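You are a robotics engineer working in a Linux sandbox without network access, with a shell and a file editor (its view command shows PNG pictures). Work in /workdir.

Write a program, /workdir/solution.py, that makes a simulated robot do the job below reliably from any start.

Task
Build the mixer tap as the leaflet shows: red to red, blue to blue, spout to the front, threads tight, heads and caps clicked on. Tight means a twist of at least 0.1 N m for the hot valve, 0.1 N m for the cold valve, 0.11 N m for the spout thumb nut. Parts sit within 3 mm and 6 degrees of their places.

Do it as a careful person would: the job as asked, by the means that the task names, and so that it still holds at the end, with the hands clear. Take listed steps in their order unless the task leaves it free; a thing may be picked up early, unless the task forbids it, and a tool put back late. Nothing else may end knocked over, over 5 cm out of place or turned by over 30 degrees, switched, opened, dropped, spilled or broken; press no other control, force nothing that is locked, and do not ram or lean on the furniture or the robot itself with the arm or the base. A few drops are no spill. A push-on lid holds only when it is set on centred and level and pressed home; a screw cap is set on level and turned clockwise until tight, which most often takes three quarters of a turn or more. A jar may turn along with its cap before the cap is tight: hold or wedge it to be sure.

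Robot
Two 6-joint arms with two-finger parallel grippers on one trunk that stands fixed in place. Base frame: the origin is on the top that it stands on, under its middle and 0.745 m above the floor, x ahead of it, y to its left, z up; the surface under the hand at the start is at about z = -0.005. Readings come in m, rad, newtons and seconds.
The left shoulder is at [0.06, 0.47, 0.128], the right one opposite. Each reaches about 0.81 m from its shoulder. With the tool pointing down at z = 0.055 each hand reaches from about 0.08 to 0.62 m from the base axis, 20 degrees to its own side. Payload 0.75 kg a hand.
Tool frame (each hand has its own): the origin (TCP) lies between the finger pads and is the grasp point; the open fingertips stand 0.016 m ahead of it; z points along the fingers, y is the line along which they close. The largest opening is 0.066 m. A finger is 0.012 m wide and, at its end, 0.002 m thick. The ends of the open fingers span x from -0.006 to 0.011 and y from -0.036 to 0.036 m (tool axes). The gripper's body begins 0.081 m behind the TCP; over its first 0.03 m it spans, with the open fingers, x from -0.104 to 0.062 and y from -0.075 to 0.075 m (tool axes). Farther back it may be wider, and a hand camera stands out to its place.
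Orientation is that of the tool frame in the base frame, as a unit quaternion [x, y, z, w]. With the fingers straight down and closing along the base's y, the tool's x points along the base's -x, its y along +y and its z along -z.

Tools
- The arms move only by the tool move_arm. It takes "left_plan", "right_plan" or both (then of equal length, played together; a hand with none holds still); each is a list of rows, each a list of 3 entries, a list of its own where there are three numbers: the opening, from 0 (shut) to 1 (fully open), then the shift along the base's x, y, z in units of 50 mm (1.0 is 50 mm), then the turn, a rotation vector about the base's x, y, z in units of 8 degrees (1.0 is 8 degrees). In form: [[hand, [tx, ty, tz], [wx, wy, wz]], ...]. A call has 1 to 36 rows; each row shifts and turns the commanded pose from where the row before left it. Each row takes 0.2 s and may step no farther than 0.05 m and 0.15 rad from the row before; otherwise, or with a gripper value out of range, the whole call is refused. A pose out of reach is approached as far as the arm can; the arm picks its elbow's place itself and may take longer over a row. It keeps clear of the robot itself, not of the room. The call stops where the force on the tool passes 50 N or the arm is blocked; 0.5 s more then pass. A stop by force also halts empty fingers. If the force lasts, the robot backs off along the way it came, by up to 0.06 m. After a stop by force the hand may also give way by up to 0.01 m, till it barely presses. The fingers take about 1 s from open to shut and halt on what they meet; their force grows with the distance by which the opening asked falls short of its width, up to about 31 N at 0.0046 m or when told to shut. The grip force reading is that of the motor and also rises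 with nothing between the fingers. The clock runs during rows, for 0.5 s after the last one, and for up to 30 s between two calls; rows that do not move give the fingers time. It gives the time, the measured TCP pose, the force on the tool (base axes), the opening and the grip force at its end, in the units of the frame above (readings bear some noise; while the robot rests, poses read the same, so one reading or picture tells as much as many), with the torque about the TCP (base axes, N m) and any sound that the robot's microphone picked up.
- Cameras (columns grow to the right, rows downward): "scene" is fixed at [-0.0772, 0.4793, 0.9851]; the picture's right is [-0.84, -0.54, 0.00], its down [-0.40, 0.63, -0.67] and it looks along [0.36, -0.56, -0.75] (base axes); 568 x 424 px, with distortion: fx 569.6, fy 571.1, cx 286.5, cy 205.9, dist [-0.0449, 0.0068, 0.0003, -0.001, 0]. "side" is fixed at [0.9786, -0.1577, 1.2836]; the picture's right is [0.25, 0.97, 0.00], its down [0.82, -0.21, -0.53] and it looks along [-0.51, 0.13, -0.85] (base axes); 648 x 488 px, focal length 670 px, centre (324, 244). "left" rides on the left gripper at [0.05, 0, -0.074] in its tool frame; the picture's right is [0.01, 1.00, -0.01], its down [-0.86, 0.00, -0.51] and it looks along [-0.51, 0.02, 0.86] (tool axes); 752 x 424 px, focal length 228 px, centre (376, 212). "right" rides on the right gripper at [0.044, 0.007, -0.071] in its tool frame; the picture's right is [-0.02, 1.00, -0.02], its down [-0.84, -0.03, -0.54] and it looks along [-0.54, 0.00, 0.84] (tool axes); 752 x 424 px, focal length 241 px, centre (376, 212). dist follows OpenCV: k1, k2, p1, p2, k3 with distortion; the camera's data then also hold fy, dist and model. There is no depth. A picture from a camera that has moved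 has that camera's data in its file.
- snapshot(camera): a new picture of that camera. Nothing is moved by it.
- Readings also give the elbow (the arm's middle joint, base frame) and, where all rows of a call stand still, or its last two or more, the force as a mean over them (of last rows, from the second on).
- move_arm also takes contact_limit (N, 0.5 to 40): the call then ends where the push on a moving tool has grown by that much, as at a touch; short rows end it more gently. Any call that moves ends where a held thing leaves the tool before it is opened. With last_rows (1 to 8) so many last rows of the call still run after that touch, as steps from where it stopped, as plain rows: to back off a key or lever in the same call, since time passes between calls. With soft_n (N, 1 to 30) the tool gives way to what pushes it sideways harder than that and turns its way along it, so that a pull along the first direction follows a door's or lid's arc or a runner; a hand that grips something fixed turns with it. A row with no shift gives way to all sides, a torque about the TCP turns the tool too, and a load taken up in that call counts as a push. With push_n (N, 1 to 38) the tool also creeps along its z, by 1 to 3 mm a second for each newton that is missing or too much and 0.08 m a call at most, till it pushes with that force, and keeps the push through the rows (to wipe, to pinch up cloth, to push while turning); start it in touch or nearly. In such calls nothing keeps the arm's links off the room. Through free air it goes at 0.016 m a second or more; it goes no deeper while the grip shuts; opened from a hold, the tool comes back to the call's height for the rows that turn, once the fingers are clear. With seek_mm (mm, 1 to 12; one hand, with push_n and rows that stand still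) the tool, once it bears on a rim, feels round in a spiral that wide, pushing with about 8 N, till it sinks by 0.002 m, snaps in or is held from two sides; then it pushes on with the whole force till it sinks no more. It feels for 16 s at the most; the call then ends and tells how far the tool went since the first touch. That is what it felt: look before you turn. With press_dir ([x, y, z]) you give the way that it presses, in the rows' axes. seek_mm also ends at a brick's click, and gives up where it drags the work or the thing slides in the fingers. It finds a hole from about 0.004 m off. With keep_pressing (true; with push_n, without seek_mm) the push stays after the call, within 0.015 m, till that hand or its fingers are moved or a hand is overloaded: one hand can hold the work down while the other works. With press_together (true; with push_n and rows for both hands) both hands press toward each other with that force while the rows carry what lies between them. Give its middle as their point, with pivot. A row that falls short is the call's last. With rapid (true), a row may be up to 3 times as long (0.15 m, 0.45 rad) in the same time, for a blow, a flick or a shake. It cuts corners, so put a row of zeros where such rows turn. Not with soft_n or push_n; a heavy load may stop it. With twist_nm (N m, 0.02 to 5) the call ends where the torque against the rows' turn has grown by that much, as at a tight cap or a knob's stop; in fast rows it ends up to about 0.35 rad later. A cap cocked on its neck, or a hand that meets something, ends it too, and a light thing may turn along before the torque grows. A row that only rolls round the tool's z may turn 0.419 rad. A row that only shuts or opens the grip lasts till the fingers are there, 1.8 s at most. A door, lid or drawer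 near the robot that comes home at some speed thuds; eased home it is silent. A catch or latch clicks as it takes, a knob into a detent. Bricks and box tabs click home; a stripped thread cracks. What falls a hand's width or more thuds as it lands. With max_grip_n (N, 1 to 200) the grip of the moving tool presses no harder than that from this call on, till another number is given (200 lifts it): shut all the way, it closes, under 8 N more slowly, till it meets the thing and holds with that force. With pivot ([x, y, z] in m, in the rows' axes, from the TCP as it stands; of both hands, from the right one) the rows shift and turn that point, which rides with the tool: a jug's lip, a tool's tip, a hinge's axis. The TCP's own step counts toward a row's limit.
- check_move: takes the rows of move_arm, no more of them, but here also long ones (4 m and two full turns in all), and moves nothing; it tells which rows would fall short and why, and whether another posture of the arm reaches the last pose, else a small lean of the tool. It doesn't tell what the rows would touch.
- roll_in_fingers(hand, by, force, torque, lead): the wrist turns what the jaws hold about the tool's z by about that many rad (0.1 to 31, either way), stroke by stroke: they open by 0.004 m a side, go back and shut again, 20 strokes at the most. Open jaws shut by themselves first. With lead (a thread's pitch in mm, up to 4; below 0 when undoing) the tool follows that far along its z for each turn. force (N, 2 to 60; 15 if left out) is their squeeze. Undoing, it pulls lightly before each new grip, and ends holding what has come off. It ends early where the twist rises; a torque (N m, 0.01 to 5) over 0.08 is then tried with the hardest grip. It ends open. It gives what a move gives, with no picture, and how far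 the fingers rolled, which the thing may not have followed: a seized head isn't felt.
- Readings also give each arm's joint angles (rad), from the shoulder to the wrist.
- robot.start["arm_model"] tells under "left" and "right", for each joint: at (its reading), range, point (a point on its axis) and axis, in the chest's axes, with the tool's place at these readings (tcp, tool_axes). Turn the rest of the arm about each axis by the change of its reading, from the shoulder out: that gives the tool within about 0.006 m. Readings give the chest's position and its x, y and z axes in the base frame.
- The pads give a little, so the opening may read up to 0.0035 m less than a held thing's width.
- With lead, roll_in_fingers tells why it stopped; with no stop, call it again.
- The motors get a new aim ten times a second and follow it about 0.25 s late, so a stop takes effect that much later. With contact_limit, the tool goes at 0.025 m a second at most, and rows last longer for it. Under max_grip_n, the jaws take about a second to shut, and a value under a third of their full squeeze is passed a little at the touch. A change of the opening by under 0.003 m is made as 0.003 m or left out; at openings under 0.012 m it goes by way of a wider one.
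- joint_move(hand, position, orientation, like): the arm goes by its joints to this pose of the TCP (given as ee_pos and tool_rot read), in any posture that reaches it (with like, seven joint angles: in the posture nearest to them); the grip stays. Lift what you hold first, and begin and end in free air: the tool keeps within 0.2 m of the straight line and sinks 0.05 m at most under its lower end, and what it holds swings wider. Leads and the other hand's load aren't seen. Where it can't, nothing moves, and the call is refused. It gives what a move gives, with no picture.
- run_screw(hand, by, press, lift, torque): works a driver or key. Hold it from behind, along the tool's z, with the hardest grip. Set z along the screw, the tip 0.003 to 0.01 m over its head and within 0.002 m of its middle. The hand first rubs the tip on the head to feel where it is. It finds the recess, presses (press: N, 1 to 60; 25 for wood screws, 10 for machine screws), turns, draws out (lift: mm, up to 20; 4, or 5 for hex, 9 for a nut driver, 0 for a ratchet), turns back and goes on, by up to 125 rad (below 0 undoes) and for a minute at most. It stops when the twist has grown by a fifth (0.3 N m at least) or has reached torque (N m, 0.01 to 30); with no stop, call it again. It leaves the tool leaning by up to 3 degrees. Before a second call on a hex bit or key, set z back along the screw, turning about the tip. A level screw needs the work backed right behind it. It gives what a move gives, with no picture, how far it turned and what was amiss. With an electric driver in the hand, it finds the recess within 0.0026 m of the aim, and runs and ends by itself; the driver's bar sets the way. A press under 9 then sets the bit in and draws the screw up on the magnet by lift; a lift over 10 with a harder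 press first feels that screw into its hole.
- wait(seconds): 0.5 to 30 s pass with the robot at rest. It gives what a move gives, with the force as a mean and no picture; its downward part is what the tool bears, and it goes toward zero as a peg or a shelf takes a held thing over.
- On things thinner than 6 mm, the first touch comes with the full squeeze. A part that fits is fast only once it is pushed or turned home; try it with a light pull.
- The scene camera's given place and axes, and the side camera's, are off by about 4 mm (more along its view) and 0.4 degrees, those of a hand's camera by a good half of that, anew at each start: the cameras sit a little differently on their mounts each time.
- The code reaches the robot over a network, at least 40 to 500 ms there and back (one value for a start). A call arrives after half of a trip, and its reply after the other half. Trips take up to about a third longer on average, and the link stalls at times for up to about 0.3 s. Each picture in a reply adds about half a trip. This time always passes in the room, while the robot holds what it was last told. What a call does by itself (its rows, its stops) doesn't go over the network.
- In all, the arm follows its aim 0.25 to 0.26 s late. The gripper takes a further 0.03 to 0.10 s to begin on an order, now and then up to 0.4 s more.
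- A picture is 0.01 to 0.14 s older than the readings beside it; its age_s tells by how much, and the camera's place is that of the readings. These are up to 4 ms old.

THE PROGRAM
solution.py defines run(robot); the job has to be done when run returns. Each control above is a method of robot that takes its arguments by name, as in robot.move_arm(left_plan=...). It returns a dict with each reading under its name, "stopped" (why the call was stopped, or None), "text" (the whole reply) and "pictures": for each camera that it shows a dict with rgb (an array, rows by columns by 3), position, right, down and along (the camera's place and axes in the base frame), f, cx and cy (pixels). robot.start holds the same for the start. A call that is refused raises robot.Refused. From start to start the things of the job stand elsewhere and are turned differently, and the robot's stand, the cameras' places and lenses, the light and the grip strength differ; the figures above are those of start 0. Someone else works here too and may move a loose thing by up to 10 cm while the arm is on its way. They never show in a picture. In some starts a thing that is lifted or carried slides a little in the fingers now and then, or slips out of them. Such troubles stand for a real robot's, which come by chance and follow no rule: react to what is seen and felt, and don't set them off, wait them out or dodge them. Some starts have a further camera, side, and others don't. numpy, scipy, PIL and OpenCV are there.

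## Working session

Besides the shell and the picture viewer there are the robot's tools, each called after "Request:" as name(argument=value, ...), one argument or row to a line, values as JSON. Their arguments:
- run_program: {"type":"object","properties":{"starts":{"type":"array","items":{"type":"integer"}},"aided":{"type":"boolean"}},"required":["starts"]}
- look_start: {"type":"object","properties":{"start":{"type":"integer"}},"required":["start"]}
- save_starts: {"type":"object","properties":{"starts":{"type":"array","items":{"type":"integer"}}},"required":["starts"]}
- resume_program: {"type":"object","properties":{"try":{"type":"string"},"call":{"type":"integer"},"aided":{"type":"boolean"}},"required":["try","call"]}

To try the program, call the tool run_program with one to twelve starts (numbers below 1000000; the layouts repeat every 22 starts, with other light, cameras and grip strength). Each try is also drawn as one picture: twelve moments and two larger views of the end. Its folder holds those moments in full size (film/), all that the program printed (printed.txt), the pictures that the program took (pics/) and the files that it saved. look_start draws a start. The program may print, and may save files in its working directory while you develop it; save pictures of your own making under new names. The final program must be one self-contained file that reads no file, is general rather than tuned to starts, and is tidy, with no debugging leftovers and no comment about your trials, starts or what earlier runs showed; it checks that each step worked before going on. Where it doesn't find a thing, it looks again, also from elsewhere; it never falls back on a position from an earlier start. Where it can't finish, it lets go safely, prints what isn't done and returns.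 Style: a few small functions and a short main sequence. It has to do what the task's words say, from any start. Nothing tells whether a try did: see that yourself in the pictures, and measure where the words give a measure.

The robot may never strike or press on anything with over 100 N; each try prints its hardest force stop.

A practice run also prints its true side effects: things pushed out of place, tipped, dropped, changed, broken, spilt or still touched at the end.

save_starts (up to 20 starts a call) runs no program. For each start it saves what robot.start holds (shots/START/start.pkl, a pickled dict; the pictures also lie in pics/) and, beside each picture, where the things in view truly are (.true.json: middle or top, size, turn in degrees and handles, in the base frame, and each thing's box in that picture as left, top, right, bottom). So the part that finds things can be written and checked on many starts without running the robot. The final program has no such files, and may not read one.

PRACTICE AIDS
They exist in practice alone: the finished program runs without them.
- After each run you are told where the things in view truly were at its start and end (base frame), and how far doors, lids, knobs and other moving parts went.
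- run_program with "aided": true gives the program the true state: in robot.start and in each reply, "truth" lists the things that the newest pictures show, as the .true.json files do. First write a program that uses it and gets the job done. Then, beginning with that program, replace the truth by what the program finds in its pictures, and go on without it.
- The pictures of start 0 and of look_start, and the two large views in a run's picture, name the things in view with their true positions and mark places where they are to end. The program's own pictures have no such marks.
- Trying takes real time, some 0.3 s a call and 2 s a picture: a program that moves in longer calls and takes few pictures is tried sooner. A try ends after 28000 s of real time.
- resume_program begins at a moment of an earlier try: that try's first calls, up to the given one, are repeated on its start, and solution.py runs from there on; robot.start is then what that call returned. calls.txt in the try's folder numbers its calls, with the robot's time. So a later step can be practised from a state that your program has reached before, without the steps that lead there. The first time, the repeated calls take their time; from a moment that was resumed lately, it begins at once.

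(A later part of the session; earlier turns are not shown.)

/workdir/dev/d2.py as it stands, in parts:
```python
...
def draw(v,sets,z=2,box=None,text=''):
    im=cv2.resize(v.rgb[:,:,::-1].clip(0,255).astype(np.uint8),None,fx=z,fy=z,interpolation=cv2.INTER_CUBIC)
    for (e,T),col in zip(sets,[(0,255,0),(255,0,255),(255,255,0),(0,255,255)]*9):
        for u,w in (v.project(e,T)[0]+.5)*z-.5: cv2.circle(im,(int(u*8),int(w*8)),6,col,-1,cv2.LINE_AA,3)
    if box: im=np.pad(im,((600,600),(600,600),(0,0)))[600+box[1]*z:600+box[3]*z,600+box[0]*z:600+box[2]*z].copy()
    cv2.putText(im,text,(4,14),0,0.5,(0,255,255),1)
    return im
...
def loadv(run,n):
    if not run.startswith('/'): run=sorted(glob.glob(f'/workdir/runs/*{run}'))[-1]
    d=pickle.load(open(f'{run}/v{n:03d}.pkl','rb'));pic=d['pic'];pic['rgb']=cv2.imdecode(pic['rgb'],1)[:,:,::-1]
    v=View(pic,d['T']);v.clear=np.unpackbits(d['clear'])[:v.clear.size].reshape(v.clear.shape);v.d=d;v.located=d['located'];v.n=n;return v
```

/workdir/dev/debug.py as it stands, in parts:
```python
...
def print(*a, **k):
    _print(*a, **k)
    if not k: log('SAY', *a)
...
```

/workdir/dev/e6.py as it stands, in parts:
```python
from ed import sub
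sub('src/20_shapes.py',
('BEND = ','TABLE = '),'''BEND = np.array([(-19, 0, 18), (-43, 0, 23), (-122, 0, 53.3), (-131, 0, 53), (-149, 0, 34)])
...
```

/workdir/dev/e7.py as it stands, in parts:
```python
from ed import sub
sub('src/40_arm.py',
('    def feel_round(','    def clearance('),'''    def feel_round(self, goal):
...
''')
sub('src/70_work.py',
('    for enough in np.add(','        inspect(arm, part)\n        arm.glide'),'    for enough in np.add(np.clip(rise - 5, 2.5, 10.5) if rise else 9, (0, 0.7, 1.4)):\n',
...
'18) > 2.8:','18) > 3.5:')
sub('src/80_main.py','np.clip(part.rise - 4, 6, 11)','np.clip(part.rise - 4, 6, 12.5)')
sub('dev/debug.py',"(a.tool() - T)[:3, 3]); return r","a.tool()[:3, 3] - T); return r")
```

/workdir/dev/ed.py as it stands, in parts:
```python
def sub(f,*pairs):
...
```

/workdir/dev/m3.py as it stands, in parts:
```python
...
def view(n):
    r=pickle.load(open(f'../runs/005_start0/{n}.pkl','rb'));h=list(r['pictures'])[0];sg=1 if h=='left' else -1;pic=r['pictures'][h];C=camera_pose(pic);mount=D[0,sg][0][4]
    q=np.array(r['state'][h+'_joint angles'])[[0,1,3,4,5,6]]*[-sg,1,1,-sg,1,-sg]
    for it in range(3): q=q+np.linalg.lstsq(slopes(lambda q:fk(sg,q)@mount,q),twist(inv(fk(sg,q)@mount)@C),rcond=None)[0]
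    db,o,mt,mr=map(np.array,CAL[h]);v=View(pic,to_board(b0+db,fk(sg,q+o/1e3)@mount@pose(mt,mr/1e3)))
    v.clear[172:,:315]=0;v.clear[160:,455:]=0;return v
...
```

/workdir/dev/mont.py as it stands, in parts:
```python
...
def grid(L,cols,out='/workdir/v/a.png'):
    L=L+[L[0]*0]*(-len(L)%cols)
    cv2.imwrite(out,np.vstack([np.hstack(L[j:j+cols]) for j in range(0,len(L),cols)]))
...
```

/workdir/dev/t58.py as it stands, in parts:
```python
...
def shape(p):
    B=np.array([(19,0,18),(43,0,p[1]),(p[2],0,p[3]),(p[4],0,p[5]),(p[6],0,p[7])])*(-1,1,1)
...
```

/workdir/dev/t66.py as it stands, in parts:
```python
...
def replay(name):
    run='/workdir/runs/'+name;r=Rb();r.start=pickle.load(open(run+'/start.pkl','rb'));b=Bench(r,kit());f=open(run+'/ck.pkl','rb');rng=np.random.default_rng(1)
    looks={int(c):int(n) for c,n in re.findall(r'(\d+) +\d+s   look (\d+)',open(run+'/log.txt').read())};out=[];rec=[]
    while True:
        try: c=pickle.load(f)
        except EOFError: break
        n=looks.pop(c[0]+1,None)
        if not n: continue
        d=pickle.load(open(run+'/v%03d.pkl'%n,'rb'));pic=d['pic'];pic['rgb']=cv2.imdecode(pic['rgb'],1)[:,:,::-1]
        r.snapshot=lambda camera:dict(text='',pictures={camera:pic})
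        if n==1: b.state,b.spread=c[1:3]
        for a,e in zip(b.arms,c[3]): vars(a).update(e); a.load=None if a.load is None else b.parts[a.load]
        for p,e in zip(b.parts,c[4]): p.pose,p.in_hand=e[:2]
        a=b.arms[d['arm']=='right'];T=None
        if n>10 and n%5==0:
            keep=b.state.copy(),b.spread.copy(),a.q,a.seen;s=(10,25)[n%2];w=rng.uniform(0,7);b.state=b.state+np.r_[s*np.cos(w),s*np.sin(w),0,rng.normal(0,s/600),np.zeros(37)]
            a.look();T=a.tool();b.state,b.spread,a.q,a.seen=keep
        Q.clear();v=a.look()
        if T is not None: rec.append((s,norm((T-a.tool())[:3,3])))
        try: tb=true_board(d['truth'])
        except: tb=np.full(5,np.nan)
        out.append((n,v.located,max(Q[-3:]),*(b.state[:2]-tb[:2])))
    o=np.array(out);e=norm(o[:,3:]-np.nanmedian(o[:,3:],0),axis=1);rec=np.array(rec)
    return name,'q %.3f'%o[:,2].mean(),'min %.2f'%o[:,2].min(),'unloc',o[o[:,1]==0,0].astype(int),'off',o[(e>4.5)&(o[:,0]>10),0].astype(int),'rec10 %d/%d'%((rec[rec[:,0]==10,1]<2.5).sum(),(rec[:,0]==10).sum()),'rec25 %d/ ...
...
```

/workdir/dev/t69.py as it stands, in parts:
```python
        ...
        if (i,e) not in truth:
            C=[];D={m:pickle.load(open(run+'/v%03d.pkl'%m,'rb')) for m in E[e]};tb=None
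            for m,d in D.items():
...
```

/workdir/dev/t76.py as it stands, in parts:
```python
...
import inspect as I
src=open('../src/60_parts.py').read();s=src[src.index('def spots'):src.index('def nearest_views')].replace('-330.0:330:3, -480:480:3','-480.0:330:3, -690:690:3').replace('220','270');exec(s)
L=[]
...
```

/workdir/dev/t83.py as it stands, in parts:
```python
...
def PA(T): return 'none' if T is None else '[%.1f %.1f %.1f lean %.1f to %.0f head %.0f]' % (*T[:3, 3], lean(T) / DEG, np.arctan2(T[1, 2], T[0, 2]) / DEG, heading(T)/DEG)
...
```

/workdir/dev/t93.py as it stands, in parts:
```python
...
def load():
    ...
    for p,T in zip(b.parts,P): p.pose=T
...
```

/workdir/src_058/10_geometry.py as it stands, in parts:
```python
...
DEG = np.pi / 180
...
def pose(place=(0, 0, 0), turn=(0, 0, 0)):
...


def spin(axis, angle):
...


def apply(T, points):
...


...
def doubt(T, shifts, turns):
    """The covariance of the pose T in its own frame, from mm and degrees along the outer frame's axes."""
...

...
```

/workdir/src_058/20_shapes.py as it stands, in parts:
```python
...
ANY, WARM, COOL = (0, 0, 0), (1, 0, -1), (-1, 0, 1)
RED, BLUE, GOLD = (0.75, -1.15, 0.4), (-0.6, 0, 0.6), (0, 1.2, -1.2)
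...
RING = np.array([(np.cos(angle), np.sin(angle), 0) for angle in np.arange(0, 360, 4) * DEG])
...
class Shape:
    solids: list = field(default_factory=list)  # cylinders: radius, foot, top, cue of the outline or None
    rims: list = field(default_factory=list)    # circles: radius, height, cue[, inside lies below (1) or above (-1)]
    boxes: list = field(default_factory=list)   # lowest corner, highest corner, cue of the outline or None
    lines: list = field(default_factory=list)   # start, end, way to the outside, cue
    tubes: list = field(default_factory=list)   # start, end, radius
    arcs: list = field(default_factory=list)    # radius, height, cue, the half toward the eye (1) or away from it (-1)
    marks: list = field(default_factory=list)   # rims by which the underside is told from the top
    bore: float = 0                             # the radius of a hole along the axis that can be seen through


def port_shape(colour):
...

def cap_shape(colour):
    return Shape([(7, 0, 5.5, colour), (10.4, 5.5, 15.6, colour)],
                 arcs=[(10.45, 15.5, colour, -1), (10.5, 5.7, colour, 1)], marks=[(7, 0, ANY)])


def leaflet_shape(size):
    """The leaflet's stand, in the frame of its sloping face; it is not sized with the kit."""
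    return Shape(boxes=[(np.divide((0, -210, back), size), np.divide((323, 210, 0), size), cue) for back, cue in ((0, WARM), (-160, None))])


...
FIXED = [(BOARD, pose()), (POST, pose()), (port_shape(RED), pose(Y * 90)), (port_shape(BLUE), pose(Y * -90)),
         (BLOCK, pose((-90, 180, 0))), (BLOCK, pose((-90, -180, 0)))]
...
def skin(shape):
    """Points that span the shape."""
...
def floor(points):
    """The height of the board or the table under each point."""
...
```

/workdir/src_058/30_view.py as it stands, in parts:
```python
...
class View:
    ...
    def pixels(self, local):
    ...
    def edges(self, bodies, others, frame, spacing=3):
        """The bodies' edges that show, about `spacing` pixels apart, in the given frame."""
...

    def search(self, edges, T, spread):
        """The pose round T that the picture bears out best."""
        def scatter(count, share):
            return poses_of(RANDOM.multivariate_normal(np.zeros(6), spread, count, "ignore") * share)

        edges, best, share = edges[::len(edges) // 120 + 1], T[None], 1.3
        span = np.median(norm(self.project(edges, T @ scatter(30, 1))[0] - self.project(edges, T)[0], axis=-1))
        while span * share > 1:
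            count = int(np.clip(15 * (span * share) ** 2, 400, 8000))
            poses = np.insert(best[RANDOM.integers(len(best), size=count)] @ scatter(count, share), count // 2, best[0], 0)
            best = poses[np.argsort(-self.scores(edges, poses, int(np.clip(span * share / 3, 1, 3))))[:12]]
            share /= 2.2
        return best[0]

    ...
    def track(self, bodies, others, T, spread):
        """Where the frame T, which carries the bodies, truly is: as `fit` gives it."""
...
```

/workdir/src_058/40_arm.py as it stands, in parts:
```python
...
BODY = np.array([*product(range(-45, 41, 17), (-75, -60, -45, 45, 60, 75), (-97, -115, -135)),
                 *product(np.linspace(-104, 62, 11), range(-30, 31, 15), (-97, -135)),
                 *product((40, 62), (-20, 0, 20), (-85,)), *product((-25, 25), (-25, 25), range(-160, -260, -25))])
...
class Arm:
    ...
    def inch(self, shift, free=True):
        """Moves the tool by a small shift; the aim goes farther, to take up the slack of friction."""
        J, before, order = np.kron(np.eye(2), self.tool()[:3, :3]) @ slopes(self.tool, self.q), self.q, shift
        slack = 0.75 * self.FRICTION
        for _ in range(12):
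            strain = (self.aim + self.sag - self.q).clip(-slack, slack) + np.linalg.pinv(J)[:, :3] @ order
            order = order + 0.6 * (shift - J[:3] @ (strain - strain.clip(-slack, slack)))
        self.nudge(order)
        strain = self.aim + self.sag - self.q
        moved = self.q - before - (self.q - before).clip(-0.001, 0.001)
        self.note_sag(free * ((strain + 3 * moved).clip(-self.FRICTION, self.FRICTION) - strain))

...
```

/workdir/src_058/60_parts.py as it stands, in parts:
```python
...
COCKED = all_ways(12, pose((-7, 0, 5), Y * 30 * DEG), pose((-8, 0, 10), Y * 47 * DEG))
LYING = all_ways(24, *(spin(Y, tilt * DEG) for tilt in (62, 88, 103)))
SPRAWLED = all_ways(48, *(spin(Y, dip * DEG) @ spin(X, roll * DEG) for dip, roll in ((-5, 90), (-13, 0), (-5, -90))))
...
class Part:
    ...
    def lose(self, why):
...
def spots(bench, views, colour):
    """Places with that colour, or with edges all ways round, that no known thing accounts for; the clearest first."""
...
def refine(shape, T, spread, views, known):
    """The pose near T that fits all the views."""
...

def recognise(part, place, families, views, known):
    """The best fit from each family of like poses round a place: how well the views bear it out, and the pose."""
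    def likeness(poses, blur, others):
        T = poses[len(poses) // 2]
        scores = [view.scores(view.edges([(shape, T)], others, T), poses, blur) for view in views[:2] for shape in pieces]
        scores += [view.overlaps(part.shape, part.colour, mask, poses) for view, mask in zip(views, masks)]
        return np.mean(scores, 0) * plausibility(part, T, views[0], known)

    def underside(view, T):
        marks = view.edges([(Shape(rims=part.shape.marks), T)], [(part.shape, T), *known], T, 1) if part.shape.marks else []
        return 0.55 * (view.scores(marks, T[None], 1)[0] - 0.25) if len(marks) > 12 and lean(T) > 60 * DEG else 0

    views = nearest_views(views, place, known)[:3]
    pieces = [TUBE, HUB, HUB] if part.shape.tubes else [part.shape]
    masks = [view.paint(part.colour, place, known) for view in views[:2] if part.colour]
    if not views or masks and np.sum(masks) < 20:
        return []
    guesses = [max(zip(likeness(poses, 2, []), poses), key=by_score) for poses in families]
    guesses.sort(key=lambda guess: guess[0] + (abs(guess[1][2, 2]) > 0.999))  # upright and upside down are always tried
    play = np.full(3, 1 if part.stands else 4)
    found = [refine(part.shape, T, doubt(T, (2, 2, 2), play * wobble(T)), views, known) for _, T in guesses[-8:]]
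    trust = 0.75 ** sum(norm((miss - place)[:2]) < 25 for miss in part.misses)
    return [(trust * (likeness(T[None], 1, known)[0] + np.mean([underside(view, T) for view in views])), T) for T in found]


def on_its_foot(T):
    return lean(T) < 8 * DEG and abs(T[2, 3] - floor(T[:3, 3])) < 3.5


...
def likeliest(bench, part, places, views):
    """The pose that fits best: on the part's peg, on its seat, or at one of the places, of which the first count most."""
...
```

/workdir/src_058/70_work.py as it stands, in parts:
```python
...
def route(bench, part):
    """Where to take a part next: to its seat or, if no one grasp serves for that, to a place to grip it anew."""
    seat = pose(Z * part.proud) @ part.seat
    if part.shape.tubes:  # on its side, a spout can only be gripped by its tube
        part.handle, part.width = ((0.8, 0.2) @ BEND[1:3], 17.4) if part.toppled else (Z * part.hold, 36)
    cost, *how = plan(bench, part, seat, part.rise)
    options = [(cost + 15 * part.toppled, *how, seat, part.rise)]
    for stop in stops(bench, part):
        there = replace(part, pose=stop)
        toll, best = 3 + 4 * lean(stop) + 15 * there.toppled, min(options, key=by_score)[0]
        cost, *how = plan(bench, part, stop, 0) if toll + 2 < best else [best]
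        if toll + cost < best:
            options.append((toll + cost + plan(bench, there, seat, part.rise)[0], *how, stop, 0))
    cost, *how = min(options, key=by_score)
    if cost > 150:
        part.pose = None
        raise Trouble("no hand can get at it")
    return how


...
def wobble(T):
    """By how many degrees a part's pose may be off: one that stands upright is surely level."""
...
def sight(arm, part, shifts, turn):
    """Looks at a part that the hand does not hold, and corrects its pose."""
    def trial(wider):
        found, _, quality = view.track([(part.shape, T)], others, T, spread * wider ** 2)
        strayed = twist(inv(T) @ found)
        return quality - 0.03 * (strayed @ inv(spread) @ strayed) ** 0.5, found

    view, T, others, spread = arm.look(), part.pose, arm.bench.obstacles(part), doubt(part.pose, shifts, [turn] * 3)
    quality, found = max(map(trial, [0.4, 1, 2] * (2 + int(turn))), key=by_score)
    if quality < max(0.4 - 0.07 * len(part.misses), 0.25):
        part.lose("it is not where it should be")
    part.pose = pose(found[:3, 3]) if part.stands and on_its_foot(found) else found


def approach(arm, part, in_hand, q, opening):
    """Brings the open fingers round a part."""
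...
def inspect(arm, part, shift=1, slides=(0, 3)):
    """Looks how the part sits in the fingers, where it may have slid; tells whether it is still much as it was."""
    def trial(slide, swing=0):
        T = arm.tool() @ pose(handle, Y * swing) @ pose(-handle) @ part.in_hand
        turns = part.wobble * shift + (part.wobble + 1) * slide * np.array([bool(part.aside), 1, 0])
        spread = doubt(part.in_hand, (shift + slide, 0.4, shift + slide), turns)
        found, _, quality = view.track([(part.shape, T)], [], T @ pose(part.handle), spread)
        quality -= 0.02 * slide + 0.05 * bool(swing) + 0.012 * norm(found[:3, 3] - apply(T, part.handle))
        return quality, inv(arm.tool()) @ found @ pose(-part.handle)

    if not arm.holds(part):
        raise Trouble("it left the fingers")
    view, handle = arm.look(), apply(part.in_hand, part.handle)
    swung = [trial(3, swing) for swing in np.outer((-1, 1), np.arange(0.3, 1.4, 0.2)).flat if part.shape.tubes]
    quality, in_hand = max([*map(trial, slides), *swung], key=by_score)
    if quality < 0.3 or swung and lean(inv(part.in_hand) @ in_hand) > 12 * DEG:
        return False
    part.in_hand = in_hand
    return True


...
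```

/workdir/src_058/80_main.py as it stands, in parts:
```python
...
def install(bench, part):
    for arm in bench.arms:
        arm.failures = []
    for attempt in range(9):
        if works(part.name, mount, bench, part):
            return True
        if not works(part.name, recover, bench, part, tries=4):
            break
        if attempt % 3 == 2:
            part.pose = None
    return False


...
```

View /workdir/v/b.png

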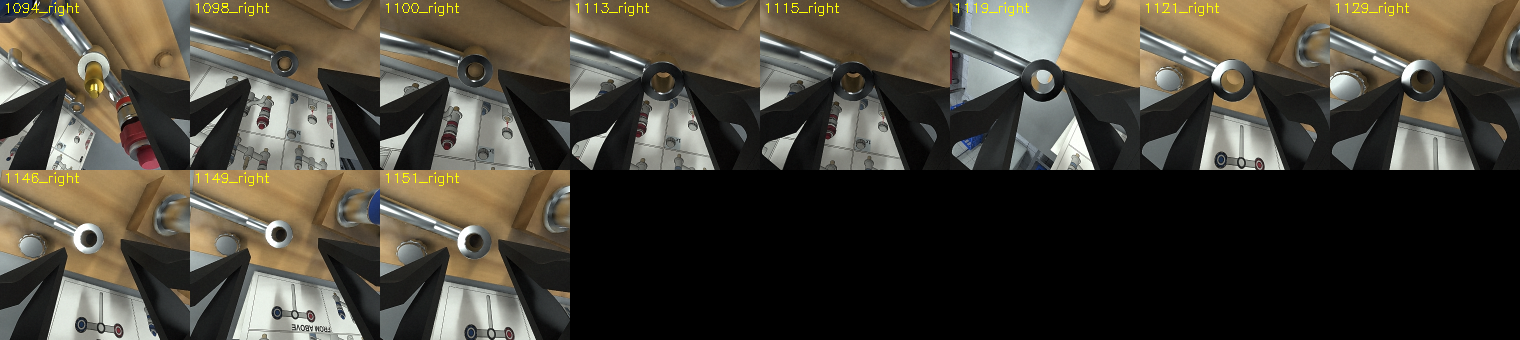

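View /workdir/v/a.png

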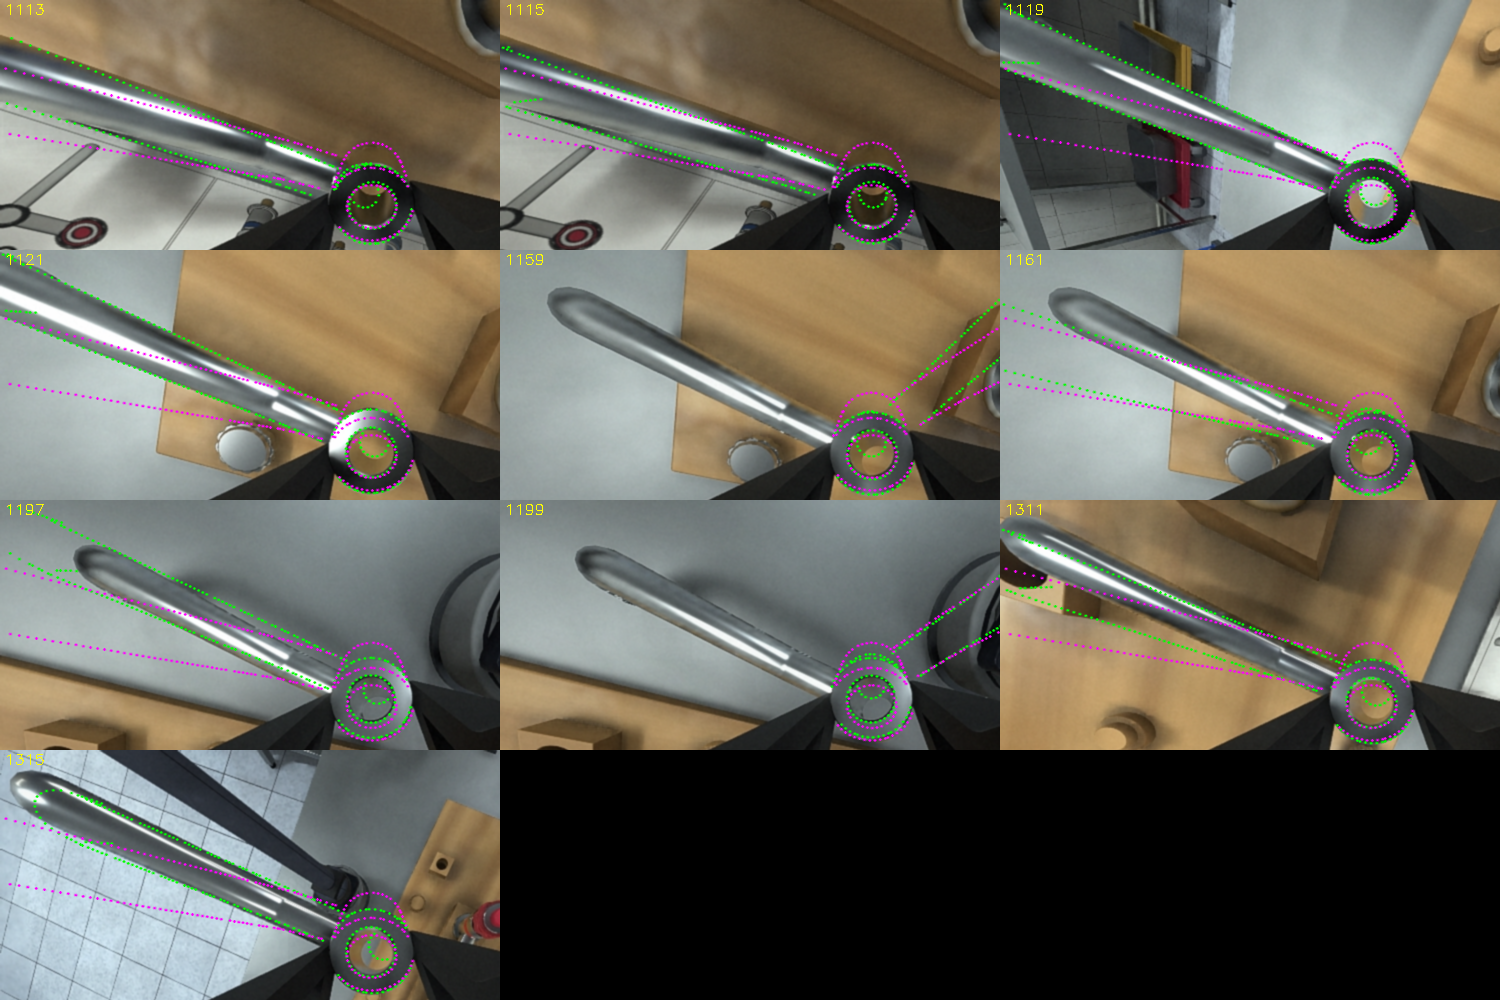

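```bash
cd /workdir/dev && cat ed.py; cat hooks.py 2>/dev/null | head -5; ls ../src ../dev/*.py | tr '\n' ' ' | cut -c1-300; cat ../mk.sh; grep -l "sight.*cap" ../runs/*/log.txt | tr '\n' ' '; grep -h -B1 "sight.*cap" ../runs/052_*/log.txt | head -8
```

```text
def sub(f,*pairs):
    f='/workdir/'+f; s=open(f).read()
    for a,b in zip(pairs[::2],pairs[1::2]):
        if isinstance(a,tuple):
            i=s.index(a[0]); j=s.index(a[1],i+1) if a[1] else len(s); s=s[:i]+b+s[j:]
        else:
            assert s.count(a)==1,(s.count(a),a); s=s.replace(a,b)
    open(f,'w').write(s)
../dev/ba.py ../dev/bm.py ../dev/c.py ../dev/c1.py ../dev/c2.py ../dev/cl.py ../dev/d1.py ../dev/d2.py ../dev/debug.py ../dev/e.py ../dev/e1.py ../dev/e2.py ../dev/e3.py ../dev/e4.py ../dev/e5.py ../dev/e6.py ../dev/e7.py ../dev/ed.py ../dev/f1.py ../dev/f2.py ../dev/k1.py ../dev/kin.py ../dev/lib0.
#!/bin/sh
# mk.sh [experiment] : builds solution.py with the practice hooks
cd /workdir; cat src/[1-9]*.py $1 dev/debug.py > solution.py; python -m py_compile solution.py
../runs/039_start10/log.txt ../runs/039_start15/log.txt ../runs/039_start9/log.txt ../runs/040_start1/log.txt ../runs/040_start15/log.txt ../runs/040_start17/log.txt ../runs/043_start11/log.txt ../runs/043_start12/log.txt ../runs/043_start13/log.txt ../runs/043_start14/log.txt ../runs/043_start16/log.txt ../runs/044_start11/log.txt ../runs/044_start13/log.txt ../runs/044_start16/log.txt ../runs/044_start19/log.txt ../runs/044_start8/log.txt ../runs/045_start24/log.txt ../runs/045_start25/log.txt ../runs/045_start26/log.txt ../runs/045_start27/log.txt ../runs/047_start22/log.txt ../runs/047_start28/log.txt ../runs/047_start29/log.txt ../runs/047_start31/log.txt ../runs/047_start32/log.txt ../runs/047_start37/log.txt ../runs/048_start23/log.txt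 ../runs/048_start39/log.txt ../runs/048_start40/log.txt ../runs/048_start42/log.txt ../runs/048_start43/log.txt ../runs/048_start47/log.txt ../runs/049_start48/log.txt ../runs/049_start49/log.txt ../runs/049_start50/log.txt ../runs/049_start51/log.txt ../runs/049_start52/log.txt ../runs/049_start53/log.txt ../runs/050_start1/log.txt ../runs/050_start15/log.txt ../runs/050_start4/log.txt ../runs/050_start9/log.txt ../runs/051_start56/log.txt ../runs/051_start58/log.txt ../runs/051_start60/log.txt ../runs/051_start68/log.txt ../runs/051_start79/log.txt ../runs/052_start63/log.txt ../runs/052_start70/log.txt ../runs/052_start71/log.txt ../runs/052_start74/log.txt ../runs/052_start77/log.txt  891  1163s   look 105 right q 0.64 [-0.4 0.1 -0.3 | -0.1 0.1 -0.1] tool [-103.4  -22.6   55.6]
 891  1163s   sight [-100.4 -31.8 -0.8 lean 0.0 to 9] -> [-100.4 -32.1 0.5 lean 0.0 to 0] q 0.84 hot cap
 893  1165s   look 106 right q 0.66 [-0.4 1.5 0.5 | 0.1 0.0 -0.0] tool [-100.9  -31.8   27.3]
 893  1165s   sight [-100.4 -32.1 0.5 lean 0.0 to 0] -> [-100.3 -32.3 1.0 lean 0.0 to 0] q 0.93 hot cap
--
 924  1201s   look 110 right q 0.74 [0.3 0.2 -0.2 | 0.0 -0.0 -0.0] tool [ -7.2  89.1 200.2]
 924  1201s   sight [0.5 90.4 150.8 lean 0.1 to -137] -> [0.3 90.0 154.2 lean 0.8 to -62] q 0.88 hot cap
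--
```

```bash
cd /workdir/dev && python - <<'E'
from ed import sub
sub('src/40_arm.py','range(-30, 31, 15), (-97, -135))','range(-30, 31, 15), (-97, -115, -135))')
sub('src/30_view.py','    def search(self, edges, T, spread):','''    def misfits(self, shape, colour, place, poses):
        """For each pose, by what share the shape's outline differs in form from the patch of colour at a place."""
        local = apply(inv(self.T), place)
        tint = cv2.getRectSubPix((self.log @ colour).astype(np.float32), [int(52 * self.focal[0] / local[2]) + 2] * 2, self.pixels(local))
        tint = cv2.resize(tint, None, fx=3, fy=3)
        labels = cv2.connectedComponents(np.uint8(tint >= np.percentile(tint, (50, 97)).mean()))[1]
        patch = np.argwhere(labels == np.bincount(labels[labels > 0]).argmax())
        extents = [(patch[:, ::-1] @ RING[::3, :2].T).max(0) / 3,
                   *(self.pixels(apply(inv(self.T) @ poses, skin(shape))) @ RING[::3, :2].T).max(1)]
        waves = np.fft.rfft(extents)  # the first two are the outline's size and place; blur flattens the rest
        return norm(0.8 * waves[1:, 2:7] - waves[0, 2:7], axis=1) / waves[1:, 0].real

    def search(self, edges, T, spread):''')
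sub('src/20_shapes.py',('def cap_shape','def leaflet_shape'),'''def cap_shape(colour):
    return Shape([(7, 0, 4, colour), (10.5, 4, 15, colour)],
                 arcs=[(10.5, 15, colour, -1), (10.5, 4.2, colour, 1)], marks=[(7, 0, ANY)])


''')
E
cat > t95.py <<'E'
from t93 import *
import re
b,V=load();TH=[(0,0),(180,0)]+list(product((20,32,44,55,62,88,103),range(0,360,15)))
sets=[(BLUE,np.array([-19,-214,10.]),(1567,1570,1575)),(BLUE,np.array([-19,-214,10.]),(1627,1630,1635,1578,1580,1640,1642)),(BLUE,np.array([-218,75,-2.]),(2134,2138,2145,2149,2151)),(BLUE,np.array([-102.5,-50.7,9]),(1050,1100,1102)),(RED,apply(b.parts[8].pose,Z*9),(1050,1052)),(BLUE,np.array([-19,-214,10.]),(1554,1557,1560))]
for colour,place,ns in sets:
    P=np.array([pose(place,Z*h*DEG)@spin(Y,t*DEG)@pose(-Z*9) for t,h in TH]);M=np.array([V[n].misfits(cap_shape(colour),colour,place,P) for n in ns])*100
    o=np.argsort(M.mean(0));print([(round(float(M.mean(0)[k]),1),*TH[k]) for k in o[:7]],'best',M[:,o[0]],'up',M[:,0])
R=[]
for f in sorted(glob.glob('/workdir/runs/0[45]*/log.txt')):
    last=None
    for l in open(f):
        m=re.search(r'look (\d+)',l)
        if m: last=int(m[1])
        m=re.search(r'sight.*-> \[(\S+) (\S+) (\S+) lean (\S+) to (\S+)\] q \S+ (hot|cold) cap',l)
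        if m and float(m[3])<50 and os.path.exists(os.path.dirname(f)+'/v%03d.pkl'%last):
            v=loadv(os.path.dirname(f),last);c=RED if m[6]=='hot' else BLUE;T=pose([float(m[k]) for k in (1,2,3)],Z*float(m[5])*DEG)@spin(Y,float(m[4])*DEG)
            x=v.misfits(cap_shape(c),c,apply(T,Z*9),T[None])[0]*100;u,w=v.pixels(apply(inv(v.T)@T,Z*9)).astype(int)
            R.append((x,draw(v,[(v.edges([(cap_shape(c),T)],[],pose(),4),pose())],2,(u-45,w-45,u+45,w+45),'%s %d %.1f'%(f.split('/')[3].replace('start',''),last,x))))
R.sort(key=lambda r:-r[0]);print(len(R),np.percentile([r[0] for r in R],(10,50,90,95,99)));grid([r[1] for r in R[:24]],8)
E
time python t95.py
```

```text
[(1.9, 88, 315), (2.5, 103, 315), (4.0, 62, 315), (4.0, 103, 330), (4.0, 88, 300), (4.1, 88, 330), (4.3, 32, 240)] best [2.17 1.77 1.69] up [5.56 6.6  4.63]
[(2.0, 88, 315), (2.3, 103, 315), (3.9, 88, 300), (4.2, 32, 240), (4.2, 88, 330), (4.3, 32, 30), (4.4, 103, 330)] best [2.15 2.15 1.66 2.53 2.16 1.65 1.47] up [5.51 6.98 4.78 6.8  7.19 6.08 5.29]
[(2.5, 88, 270), (3.0, 103, 270), (3.1, 88, 255), (3.5, 103, 255), (4.3, 62, 255), (4.5, 62, 270), (4.7, 44, 165)] best [2.89 2.62 2.32 2.48 2.28] up [6.04 6.22 4.76 5.44 5.2 ]
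[(1.5, 55, 105), (1.7, 44, 105), (2.0, 62, 105), (2.1, 44, 90), (2.1, 55, 120), (2.1, 44, 120), (2.3, 55, 90)] best [1.43 1.44 1.59] up [1.84 2.99 4.53]
[(0.7, 180, 0), (0.7, 0, 0), (1.0, 20, 255), (1.1, 20, 60), (1.1, 20, 270), (1.1, 20, 75), (1.1, 20, 240)] best [0.56 0.83] up [0.56 0.83]
[(2.2, 88, 315), (2.5, 103, 315), (3.0, 88, 300), (3.2, 103, 330), (3.3, 55, 225), (3.3, 62, 300), (3.3, 55, 210)] best [1.95 2.32 2.22] up [3.07 3.7  3.65]
239 [0.48 0.84 1.59 2.42 6.39]
real	0m7.856s
user	0m10.737s
sys	0m0.972s
```

View /workdir/v/a.png

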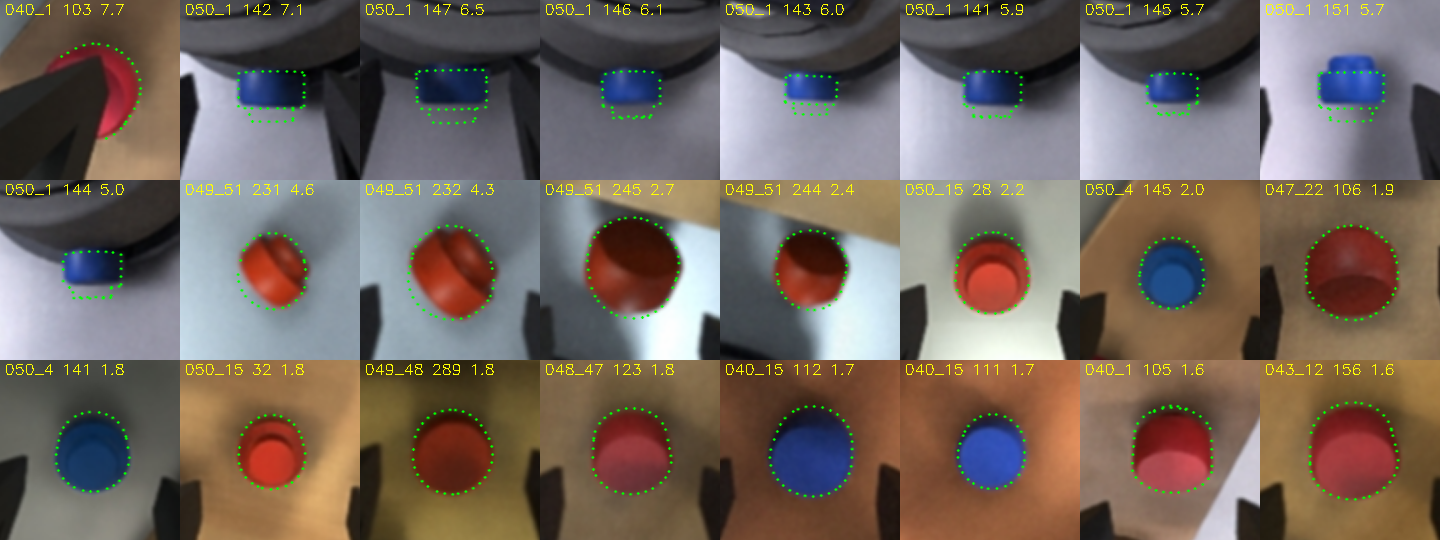

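```bash
cd /workdir/dev && cat > t96.py <<'E'
from t93 import *
b,V=load()
def waves(self,colour,place):
    local = apply(inv(self.T), place)
    tint = cv2.getRectSubPix((self.log @ colour).astype(np.float32), [int(52 * self.focal[0] / local[2]) + 2] * 2, self.pixels(local))
    tint = cv2.resize(tint, None, fx=3, fy=3)
    labels = cv2.connectedComponents(np.uint8(tint >= np.percentile(tint, (50, 97)).mean()))[1]
    patch = np.argwhere(labels == np.bincount(labels[labels > 0]).argmax())
    return np.fft.rfft((patch[:, ::-1] @ RING[::3, :2].T).max(0) / 3)
S=[(n,np.array(p),t,h) for p,t,h,ns in (([-19,-214,10.],90,315,(1567,1570,1575,1578,1580,1642)),([-218,75,-2.],90,265,(2134,2138,2145,2151)),([-102.5,-50.7,9],52,105,(1100,1102))) for n in ns]
O=np.array([waves(V[n],BLUE,p) for n,p,t,h in S])
for step in (6,2):
  for r,hh,R,H in ((7,4,10.5,15),(7,4,11,15),(7,3.5,10.7,14.5),(6.5,4,10.7,14.5),(7,4,11,14.5),(7,4,11,14),(6,4,10.5,14),(6,3,10.5,14)):
    pts=np.vstack([RING[::step]*a+Z*(z-9) for a,z in ((r,0),(R,hh),(R,H))])
    M=np.array([np.fft.rfft((V[n].pixels(apply(inv(V[n].T)@pose(p,Z*h*DEG)@spin(Y,t*DEG),pts))@RING[::3,:2].T).max(0)) for n,p,t,h in S]);o=O/M[:,:1];m=M/M[:,:1]
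    g=((o*m.conj()).real.sum(0)/(abs(m)**2).sum(0));print(step,(r,hh,R,H),'size %.2f'%g[0],g[2:8],'res',np.sqrt((abs(o-g*m)[:,2:8]**2).mean(0))*100)
E
python t96.py
```

```text
6 (7, 4, 10.5, 15) size 0.95 [1.05 0.92 0.51 0.74 0.44 0.69] res [0.66 0.46 0.36 0.32 0.5  0.11]
6 (7, 4, 11, 15) size 0.93 [0.84 0.93 0.51 0.54 0.14 0.52] res [0.54 0.42 0.37 0.32 0.52 0.14]
6 (7, 3.5, 10.7, 14.5) size 0.95 [0.85 1.06 0.5  0.56 0.04 0.41] res [0.57 0.45 0.39 0.34 0.54 0.17]
6 (6.5, 4, 10.7, 14.5) size 0.96 [0.83 0.96 0.54 0.5  0.05 0.44] res [0.58 0.41 0.39 0.35 0.54 0.16]
6 (7, 4, 11, 14.5) size 0.94 [0.78 0.94 0.52 0.54 0.21 0.54] res [0.6  0.42 0.37 0.33 0.52 0.15]
6 (7, 4, 11, 14) size 0.95 [0.72 0.95 0.54 0.54 0.28 0.56] res [0.68 0.42 0.37 0.34 0.52 0.15]
6 (6, 4, 10.5, 14) size 0.99 [ 0.79  1.    0.57  0.45 -0.06  0.27] res [0.67 0.42 0.41 0.37 0.56 0.19]
6 (6, 3, 10.5, 14) size 0.98 [ 0.75  1.46  0.46  0.46 -0.25 -0.03] res [0.7  0.56 0.42 0.41 0.52 0.2 ]
2 (7, 4, 10.5, 15) size 0.95 [1.   0.92 0.52 0.74 0.45 0.73] res [0.65 0.46 0.33 0.3  0.49 0.12]
2 (7, 4, 11, 15) size 0.92 [0.81 0.94 0.52 0.55 0.15 0.51] res [0.56 0.42 0.34 0.3  0.52 0.15]
2 (7, 3.5, 10.7, 14.5) size 0.95 [0.81 1.07 0.5  0.56 0.04 0.38] res [0.59 0.43 0.35 0.32 0.54 0.17]
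2 (6.5, 4, 10.7, 14.5) size 0.96 [0.8  0.97 0.55 0.5  0.05 0.41] res [0.6  0.41 0.35 0.33 0.54 0.17]
2 (7, 4, 11, 14.5) size 0.94 [0.75 0.95 0.53 0.55 0.22 0.53] res [0.62 0.42 0.34 0.31 0.52 0.15]
2 (7, 4, 11, 14) size 0.95 [0.69 0.96 0.55 0.55 0.29 0.56] res [0.7  0.41 0.33 0.32 0.52 0.15]
2 (6, 4, 10.5, 14) size 0.99 [ 0.76  1.01  0.58  0.46 -0.06  0.22] res [0.69 0.41 0.37 0.35 0.56 0.2 ]
2 (6, 3, 10.5, 14) size 0.97 [ 0.72  1.49  0.47  0.48 -0.26 -0.05] res [0.72 0.51 0.4  0.39 0.52 0.2 ]
```

```bash
cd /workdir/dev && python - <<'E'
from ed import sub
sub('src/30_view.py',('    def misfits','    def search'),'''    def misfits(self, shape, poses):
        """For each of some poses at one place, by what share the outline differs in form from the patch of dye there."""
        if not shape.dye or poses[0, 2, 3] > 100:  # up on the tap there is more of that colour
            return np.zeros(len(poses))
        points = apply(inv(self.T) @ poses, skin(shape))
        middle, ways = np.median(points.mean(1), 0), RING[::3, :2].T
        window = [int(52 * self.focal[0] / max(middle[2], 50))] * 2
        tint = cv2.resize(cv2.getRectSubPix(np.float32(self.log @ shape.dye), window, self.pixels(middle)), None, fx=3, fy=3)
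        labels = cv2.connectedComponents(np.uint8(tint >= np.percentile(tint, (50, 97)).mean()))[1]
        patch = np.argwhere(labels.T == np.bincount(labels[labels > 0], minlength=1).argmax()) / 3
        seen, expected = (np.fft.rfft((uv @ ways).max(-2)) for uv in (patch, self.pixels(points)))
        return norm(expected[:, 2:6] * (1, 0.9, 0.55, 0.65) - seen[2:6], axis=1) / expected[:, 0].real  # blur rounds corners

''')
sub('src/20_shapes.py','marks=[(7, 0, ANY)])','marks=[(7, 0, ANY)], dye=colour)',
 "that can be seen through\n","that can be seen through\n    dye: tuple = None                           # its colour, if it has that all over\n")
sub('src/60_parts.py',('    guesses = [max(zip(likeness','def on_its_foot'),'''    guesses = by_outline(part, views, [max(zip(likeness(poses, 2, []), poses), key=by_score) for poses in families])
    guesses.sort(key=lambda guess: guess[0] + (abs(guess[1][2, 2]) > 0.999))  # upright and upside down are always tried
    play = np.full(3, 1 if part.stands else 4)
    found = [refine(part.shape, T, doubt(T, (2, 2, 2), play * wobble(T)), views, known) for _, T in guesses[-8:]]
    trust = 0.75 ** sum(norm((miss - place)[:2]) < 25 for miss in part.misses)
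    return by_outline(part, views, [(trust * (likeness(T[None], 1, known)[0] + np.mean([underside(view, T) for view in views])), T)
                                    for T in found])


''','def recognise(','''def by_outline(part, views, fits):
    """The fits (score and pose), marked down where their outline is borne out less well than another's."""
    scores, poses = map(np.array, zip(*fits))
    weights = sum(1 / (1 + (view.misfits(part.shape, poses) / 0.03) ** 2) for view in views)
    return list(zip(scores * weights / weights.max(), poses))


def recognise(''','for tilt in (62, 88, 103)','for tilt in (60, 88, 103)')
sub('src/70_work.py','''0.25):
        part.lose("it is not where it should be")
''','''0.25):
        part.lose("it is not where it should be")
    if view.misfits(part.shape, found[None])[0] > 0.025 + 0.015 * len(part.misses):
        part.lose("it does not lie as it should")
''','''    options = [(cost + 15 * part.toppled, *how, seat, part.rise)]
''','''    unclear = bool(part.shape.dye) and part.pose[2, 3] > 100  # how a cap lies only shows off its head
    options = [(cost + 15 * (part.toppled or unclear), *how, seat, part.rise)]
''','> 12 * DEG:\n        return False','> (20 + 5 * len(arm.failures)) * DEG:\n        return False')
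sub('src/80_main.py','range(9)','range(12)')
E
cat > t97.py <<'E'
from t93 import *
import re
def old(colour): return Shape([(7, 0, 5.5, colour), (10.4, 5.5, 15.6, colour)],arcs=[(10.45, 15.5, colour, -1), (10.5, 5.7, colour, 1)], marks=[(7, 0, ANY)])
def alt(r,h,H): return lambda c: Shape([(7, 0, h, c), (r, h, H, c)],arcs=[(r, H, c, -1), (r, h+.2, c, 1)], marks=[(7, 0, ANY)],dye=c)
R=[];Q=[]
for f in sorted(glob.glob('/workdir/runs/0[45]*/log.txt')):
    for l in open(f):
        m=re.search(r'look (\d+)',l)
        if m: last=int(m[1])
        m=re.search(r'sight.*-> \[(\S+) (\S+) (\S+) lean (\S+) to (\S+)\] q \S+ (hot|cold) cap',l)
        if m and abs(float(m[3]))<3 and float(m[4])<1 and os.path.exists(os.path.dirname(f)+'/v%03d.pkl'%last):
            v=loadv(os.path.dirname(f),last);c=RED if m[6]=='hot' else BLUE;T=pose([float(m[1]),float(m[2]),0]);o=[]
            for s in (old,cap_shape,alt(10.7,4,15),alt(10.6,4.6,15.2)):
                F,_,q=v.track([(s(c),T)],[],T,doubt(T,(1.5,1.5,2),[.15]*3));o+=[*(F-T)[:3,3][2:],(F-T)[:3,3]@v.T[:3,1],q]
            Q.append(o);R.append((round(float(v.misfits(cap_shape(c),T[None])[0]*100),1),f.split('/')[3],last))
print(np.median(Q,0).reshape(-1,3));print(len(R),sorted(R)[::-1][:10])
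E
time python t97.py; cat > t98.py <<'E'
from t93 import *
b,D=load();p=b.parts[9];b.parts[8].pose=b.parts[8].seat;p.pose=None;L=[]
for (a,z,C) in ((1531,1563,(1567,1570,1575)),(1589,1623,(1627,1630,1635)),(2093,2129,(2134,2138,2145)),(0,0,(1050,1100,1102))):
    V=[D[n] for n in D if a<=n<=z];C=[D[n] for n in C]
    T=likeliest(b,p,spots(b,V or C,p.colour),V or C);print(PA(T));place=apply(T,Z*skin(p.shape).mean(0));place[2]=max(place[2],floor(place)+12)
    T=likeliest(b,p,[place],V+C);print('  ',PA(T),[v.misfits(p.shape,T[None])*100 for v in C])
    for v in C:
        u,w=v.pixels(apply(inv(v.T),place)).astype(int);L.append(draw(v,[(v.edges([(p.shape,T)],FIXED,pose(),2),pose())],4,(u-31,w-31,u+31,w+31),str(v.n)))
grid(L,6)
E
time python t98.py
```

```text
[[ 0.1  -0.08  0.83]
 [-0.1   0.11  0.79]
 [-1.03 -0.12  0.78]
 [-0.58 -0.09  0.82]]
200 [(2.3, '050_start4', 145), (2.2, '050_start15', 32), (2.1, '049_start48', 289), (2.1, '048_start47', 123), (2.1, '040_start15', 111), (2.0, '049_start51', 251), (2.0, '047_start22', 106), (2.0, '043_start12', 156), (1.9, '047_start37', 111), (1.9, '040_start15', 112)]
[-25.0 -206.9 13.0 lean 102.0 to -45 head -45]
   [-25.0 -207.2 10.8 lean 88.7 to -44 head -44] [array([0.96]), array([1.05]), array([0.84])]
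[-24.9 -207.1 11.0 lean 87.5 to -45 head -45]
   [-25.0 -207.0 11.0 lean 88.9 to -45 head -44] [array([0.79]), array([1.38]), array([0.74])]
[-215.2 81.3 -1.9 lean 87.9 to -120 head -120]
   [-218.6 83.0 0.5 lean 90.2 to -92 head -91] [array([1.6]), array([1.41]), array([1.21])]
[-95.5 -62.6 7.3 lean 56.2 to 107 head 106]
   [-95.4 -62.6 7.3 lean 56.5 to 107 head 106] [array([1.86]), array([0.98]), array([1.1])]
real	0m16.396s
user	0m15.932s
sys	0m1.195s

real	0m56.334s
user	1m1.249s
sys	0m2.238s
```

View /workdir/v/a.png

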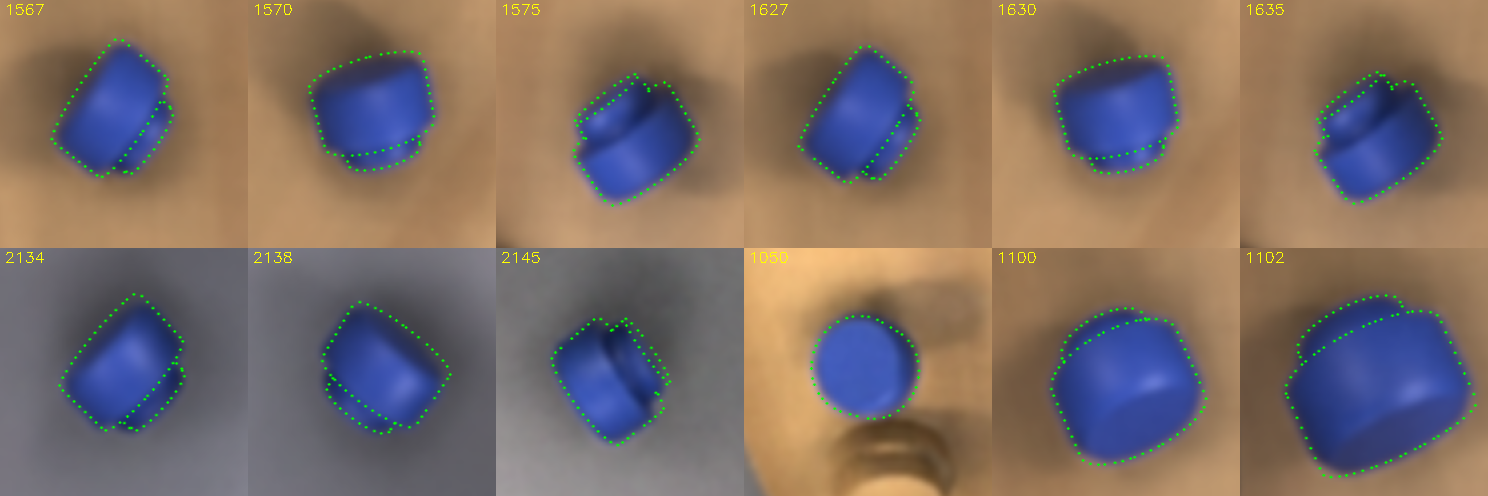

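```bash
cd /workdir/dev && python - <<'E'
from ed import sub
sub('src/20_shapes.py',('def cap_shape','def leaflet_shape'),'''def cap_shape(colour):
    return Shape([(7, 0, 4.4, colour), (10.5, 4.4, 15.2, colour)],
                 arcs=[(10.45, 15.3, colour, -1), (10.5, 5, colour, 1)], marks=[(7, 0, ANY)], dye=colour)


''')
sub('src/70_work.py','0.025 + 0.015','0.026 + 0.015')
import cv2,numpy as np
im=np.random.rand(424,752).astype(np.float32)
for c in ((-9e3,-9e3),(9e3,9e3),(-9e3,9e3),(300,9e3),(760,200),(-100,5)): print(cv2.getRectSubPix(im,[40,40],np.array(c)).std(),end=' ')
E
python t97.py; cat t88.py | head -20; ls ../shots | tr '\n' ' '
```

```text
1.1920929e-07 2.9802322e-08 0.0 0.19176851 [[ 0.12 -0.07  0.83]
 [ 0.02  0.02  0.82]
 [-1.04 -0.11  0.77]
 [-0.6  -0.1   0.81]]
200 [(2.2, '050_start4', 145), (2.2, '050_start15', 32), (2.0, '049_start48', 289), (2.0, '048_start47', 123), (2.0, '047_start22', 106), (2.0, '043_start12', 156), (2.0, '040_start15', 111), (1.9, '049_start51', 251), (1.9, '047_start37', 111), (1.9, '040_start15', 112)]
from t70 import *
from t67 import PA,oldr,oldp
import d2;d2.recognise=oldr;d2.plan=oldp;og=d2.grasps
for run in sorted(glob.glob('/workdir/runs/05[12]*')+glob.glob('/workdir/runs/047*'))[int(sys.argv[1])::2]:
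    r=Rb();r.start=pickle.load(open(run+'/start.pkl','rb'));b=Bench(r,kit());C=allck(run);setb(b,C[max(C)]);b.find_leaflet([loadv(run,n) for n in range(1,11)])
    for a in b.arms: a.failures=[]
    for p in b.parts[:11]: p.pose=p.seat
    b.parts[12].pose=None;p=b.parts[11];p.pose=p.peg;o=[]
    def say(c,a,h): o.append('%.1f(%s tilt %.0f cos %.2f gap %.1f)'%(c,a.name[0],lean(DOWN@h)/DEG,abs(h[1,1]),distance(gripper(52),[(TUBE,h)]).min()))
    c,a,h,q=oldp(b,p,p.seat,p.rise);say(c,a,h)
    p.pose=min(stops(b,p),key=lambda T:stance(a,p,T,h,10)[0]);o.append('%.0f %.0f %.0f'%(*p.pose[:2,3],heading(p.pose)/DEG))
    c,a,h,q=oldp(b,p,p.seat,p.rise);say(c,a,h)
    print(run[-11:],b.state[0].round(),*o)
0 1 10 100013 11 12 13 14 15 16 17 18 19 2 20 21 22 2202 2211 2214 2216 23 24 25 3 35 4 44 5 57 6 7 8 9 Traceback (most recent call last):
  File "<stdin>", line 11, in <module>
cv2.error: OpenCV(4.12.0) :-1: error: (-5:Bad argument) in function 'getRectSubPix'
> Overload resolution failed:
>  - Can't parse 'center'. Sequence item with index 0 has a wrong type
>  - Can't parse 'center'. Sequence item with index 0 has a wrong type
```

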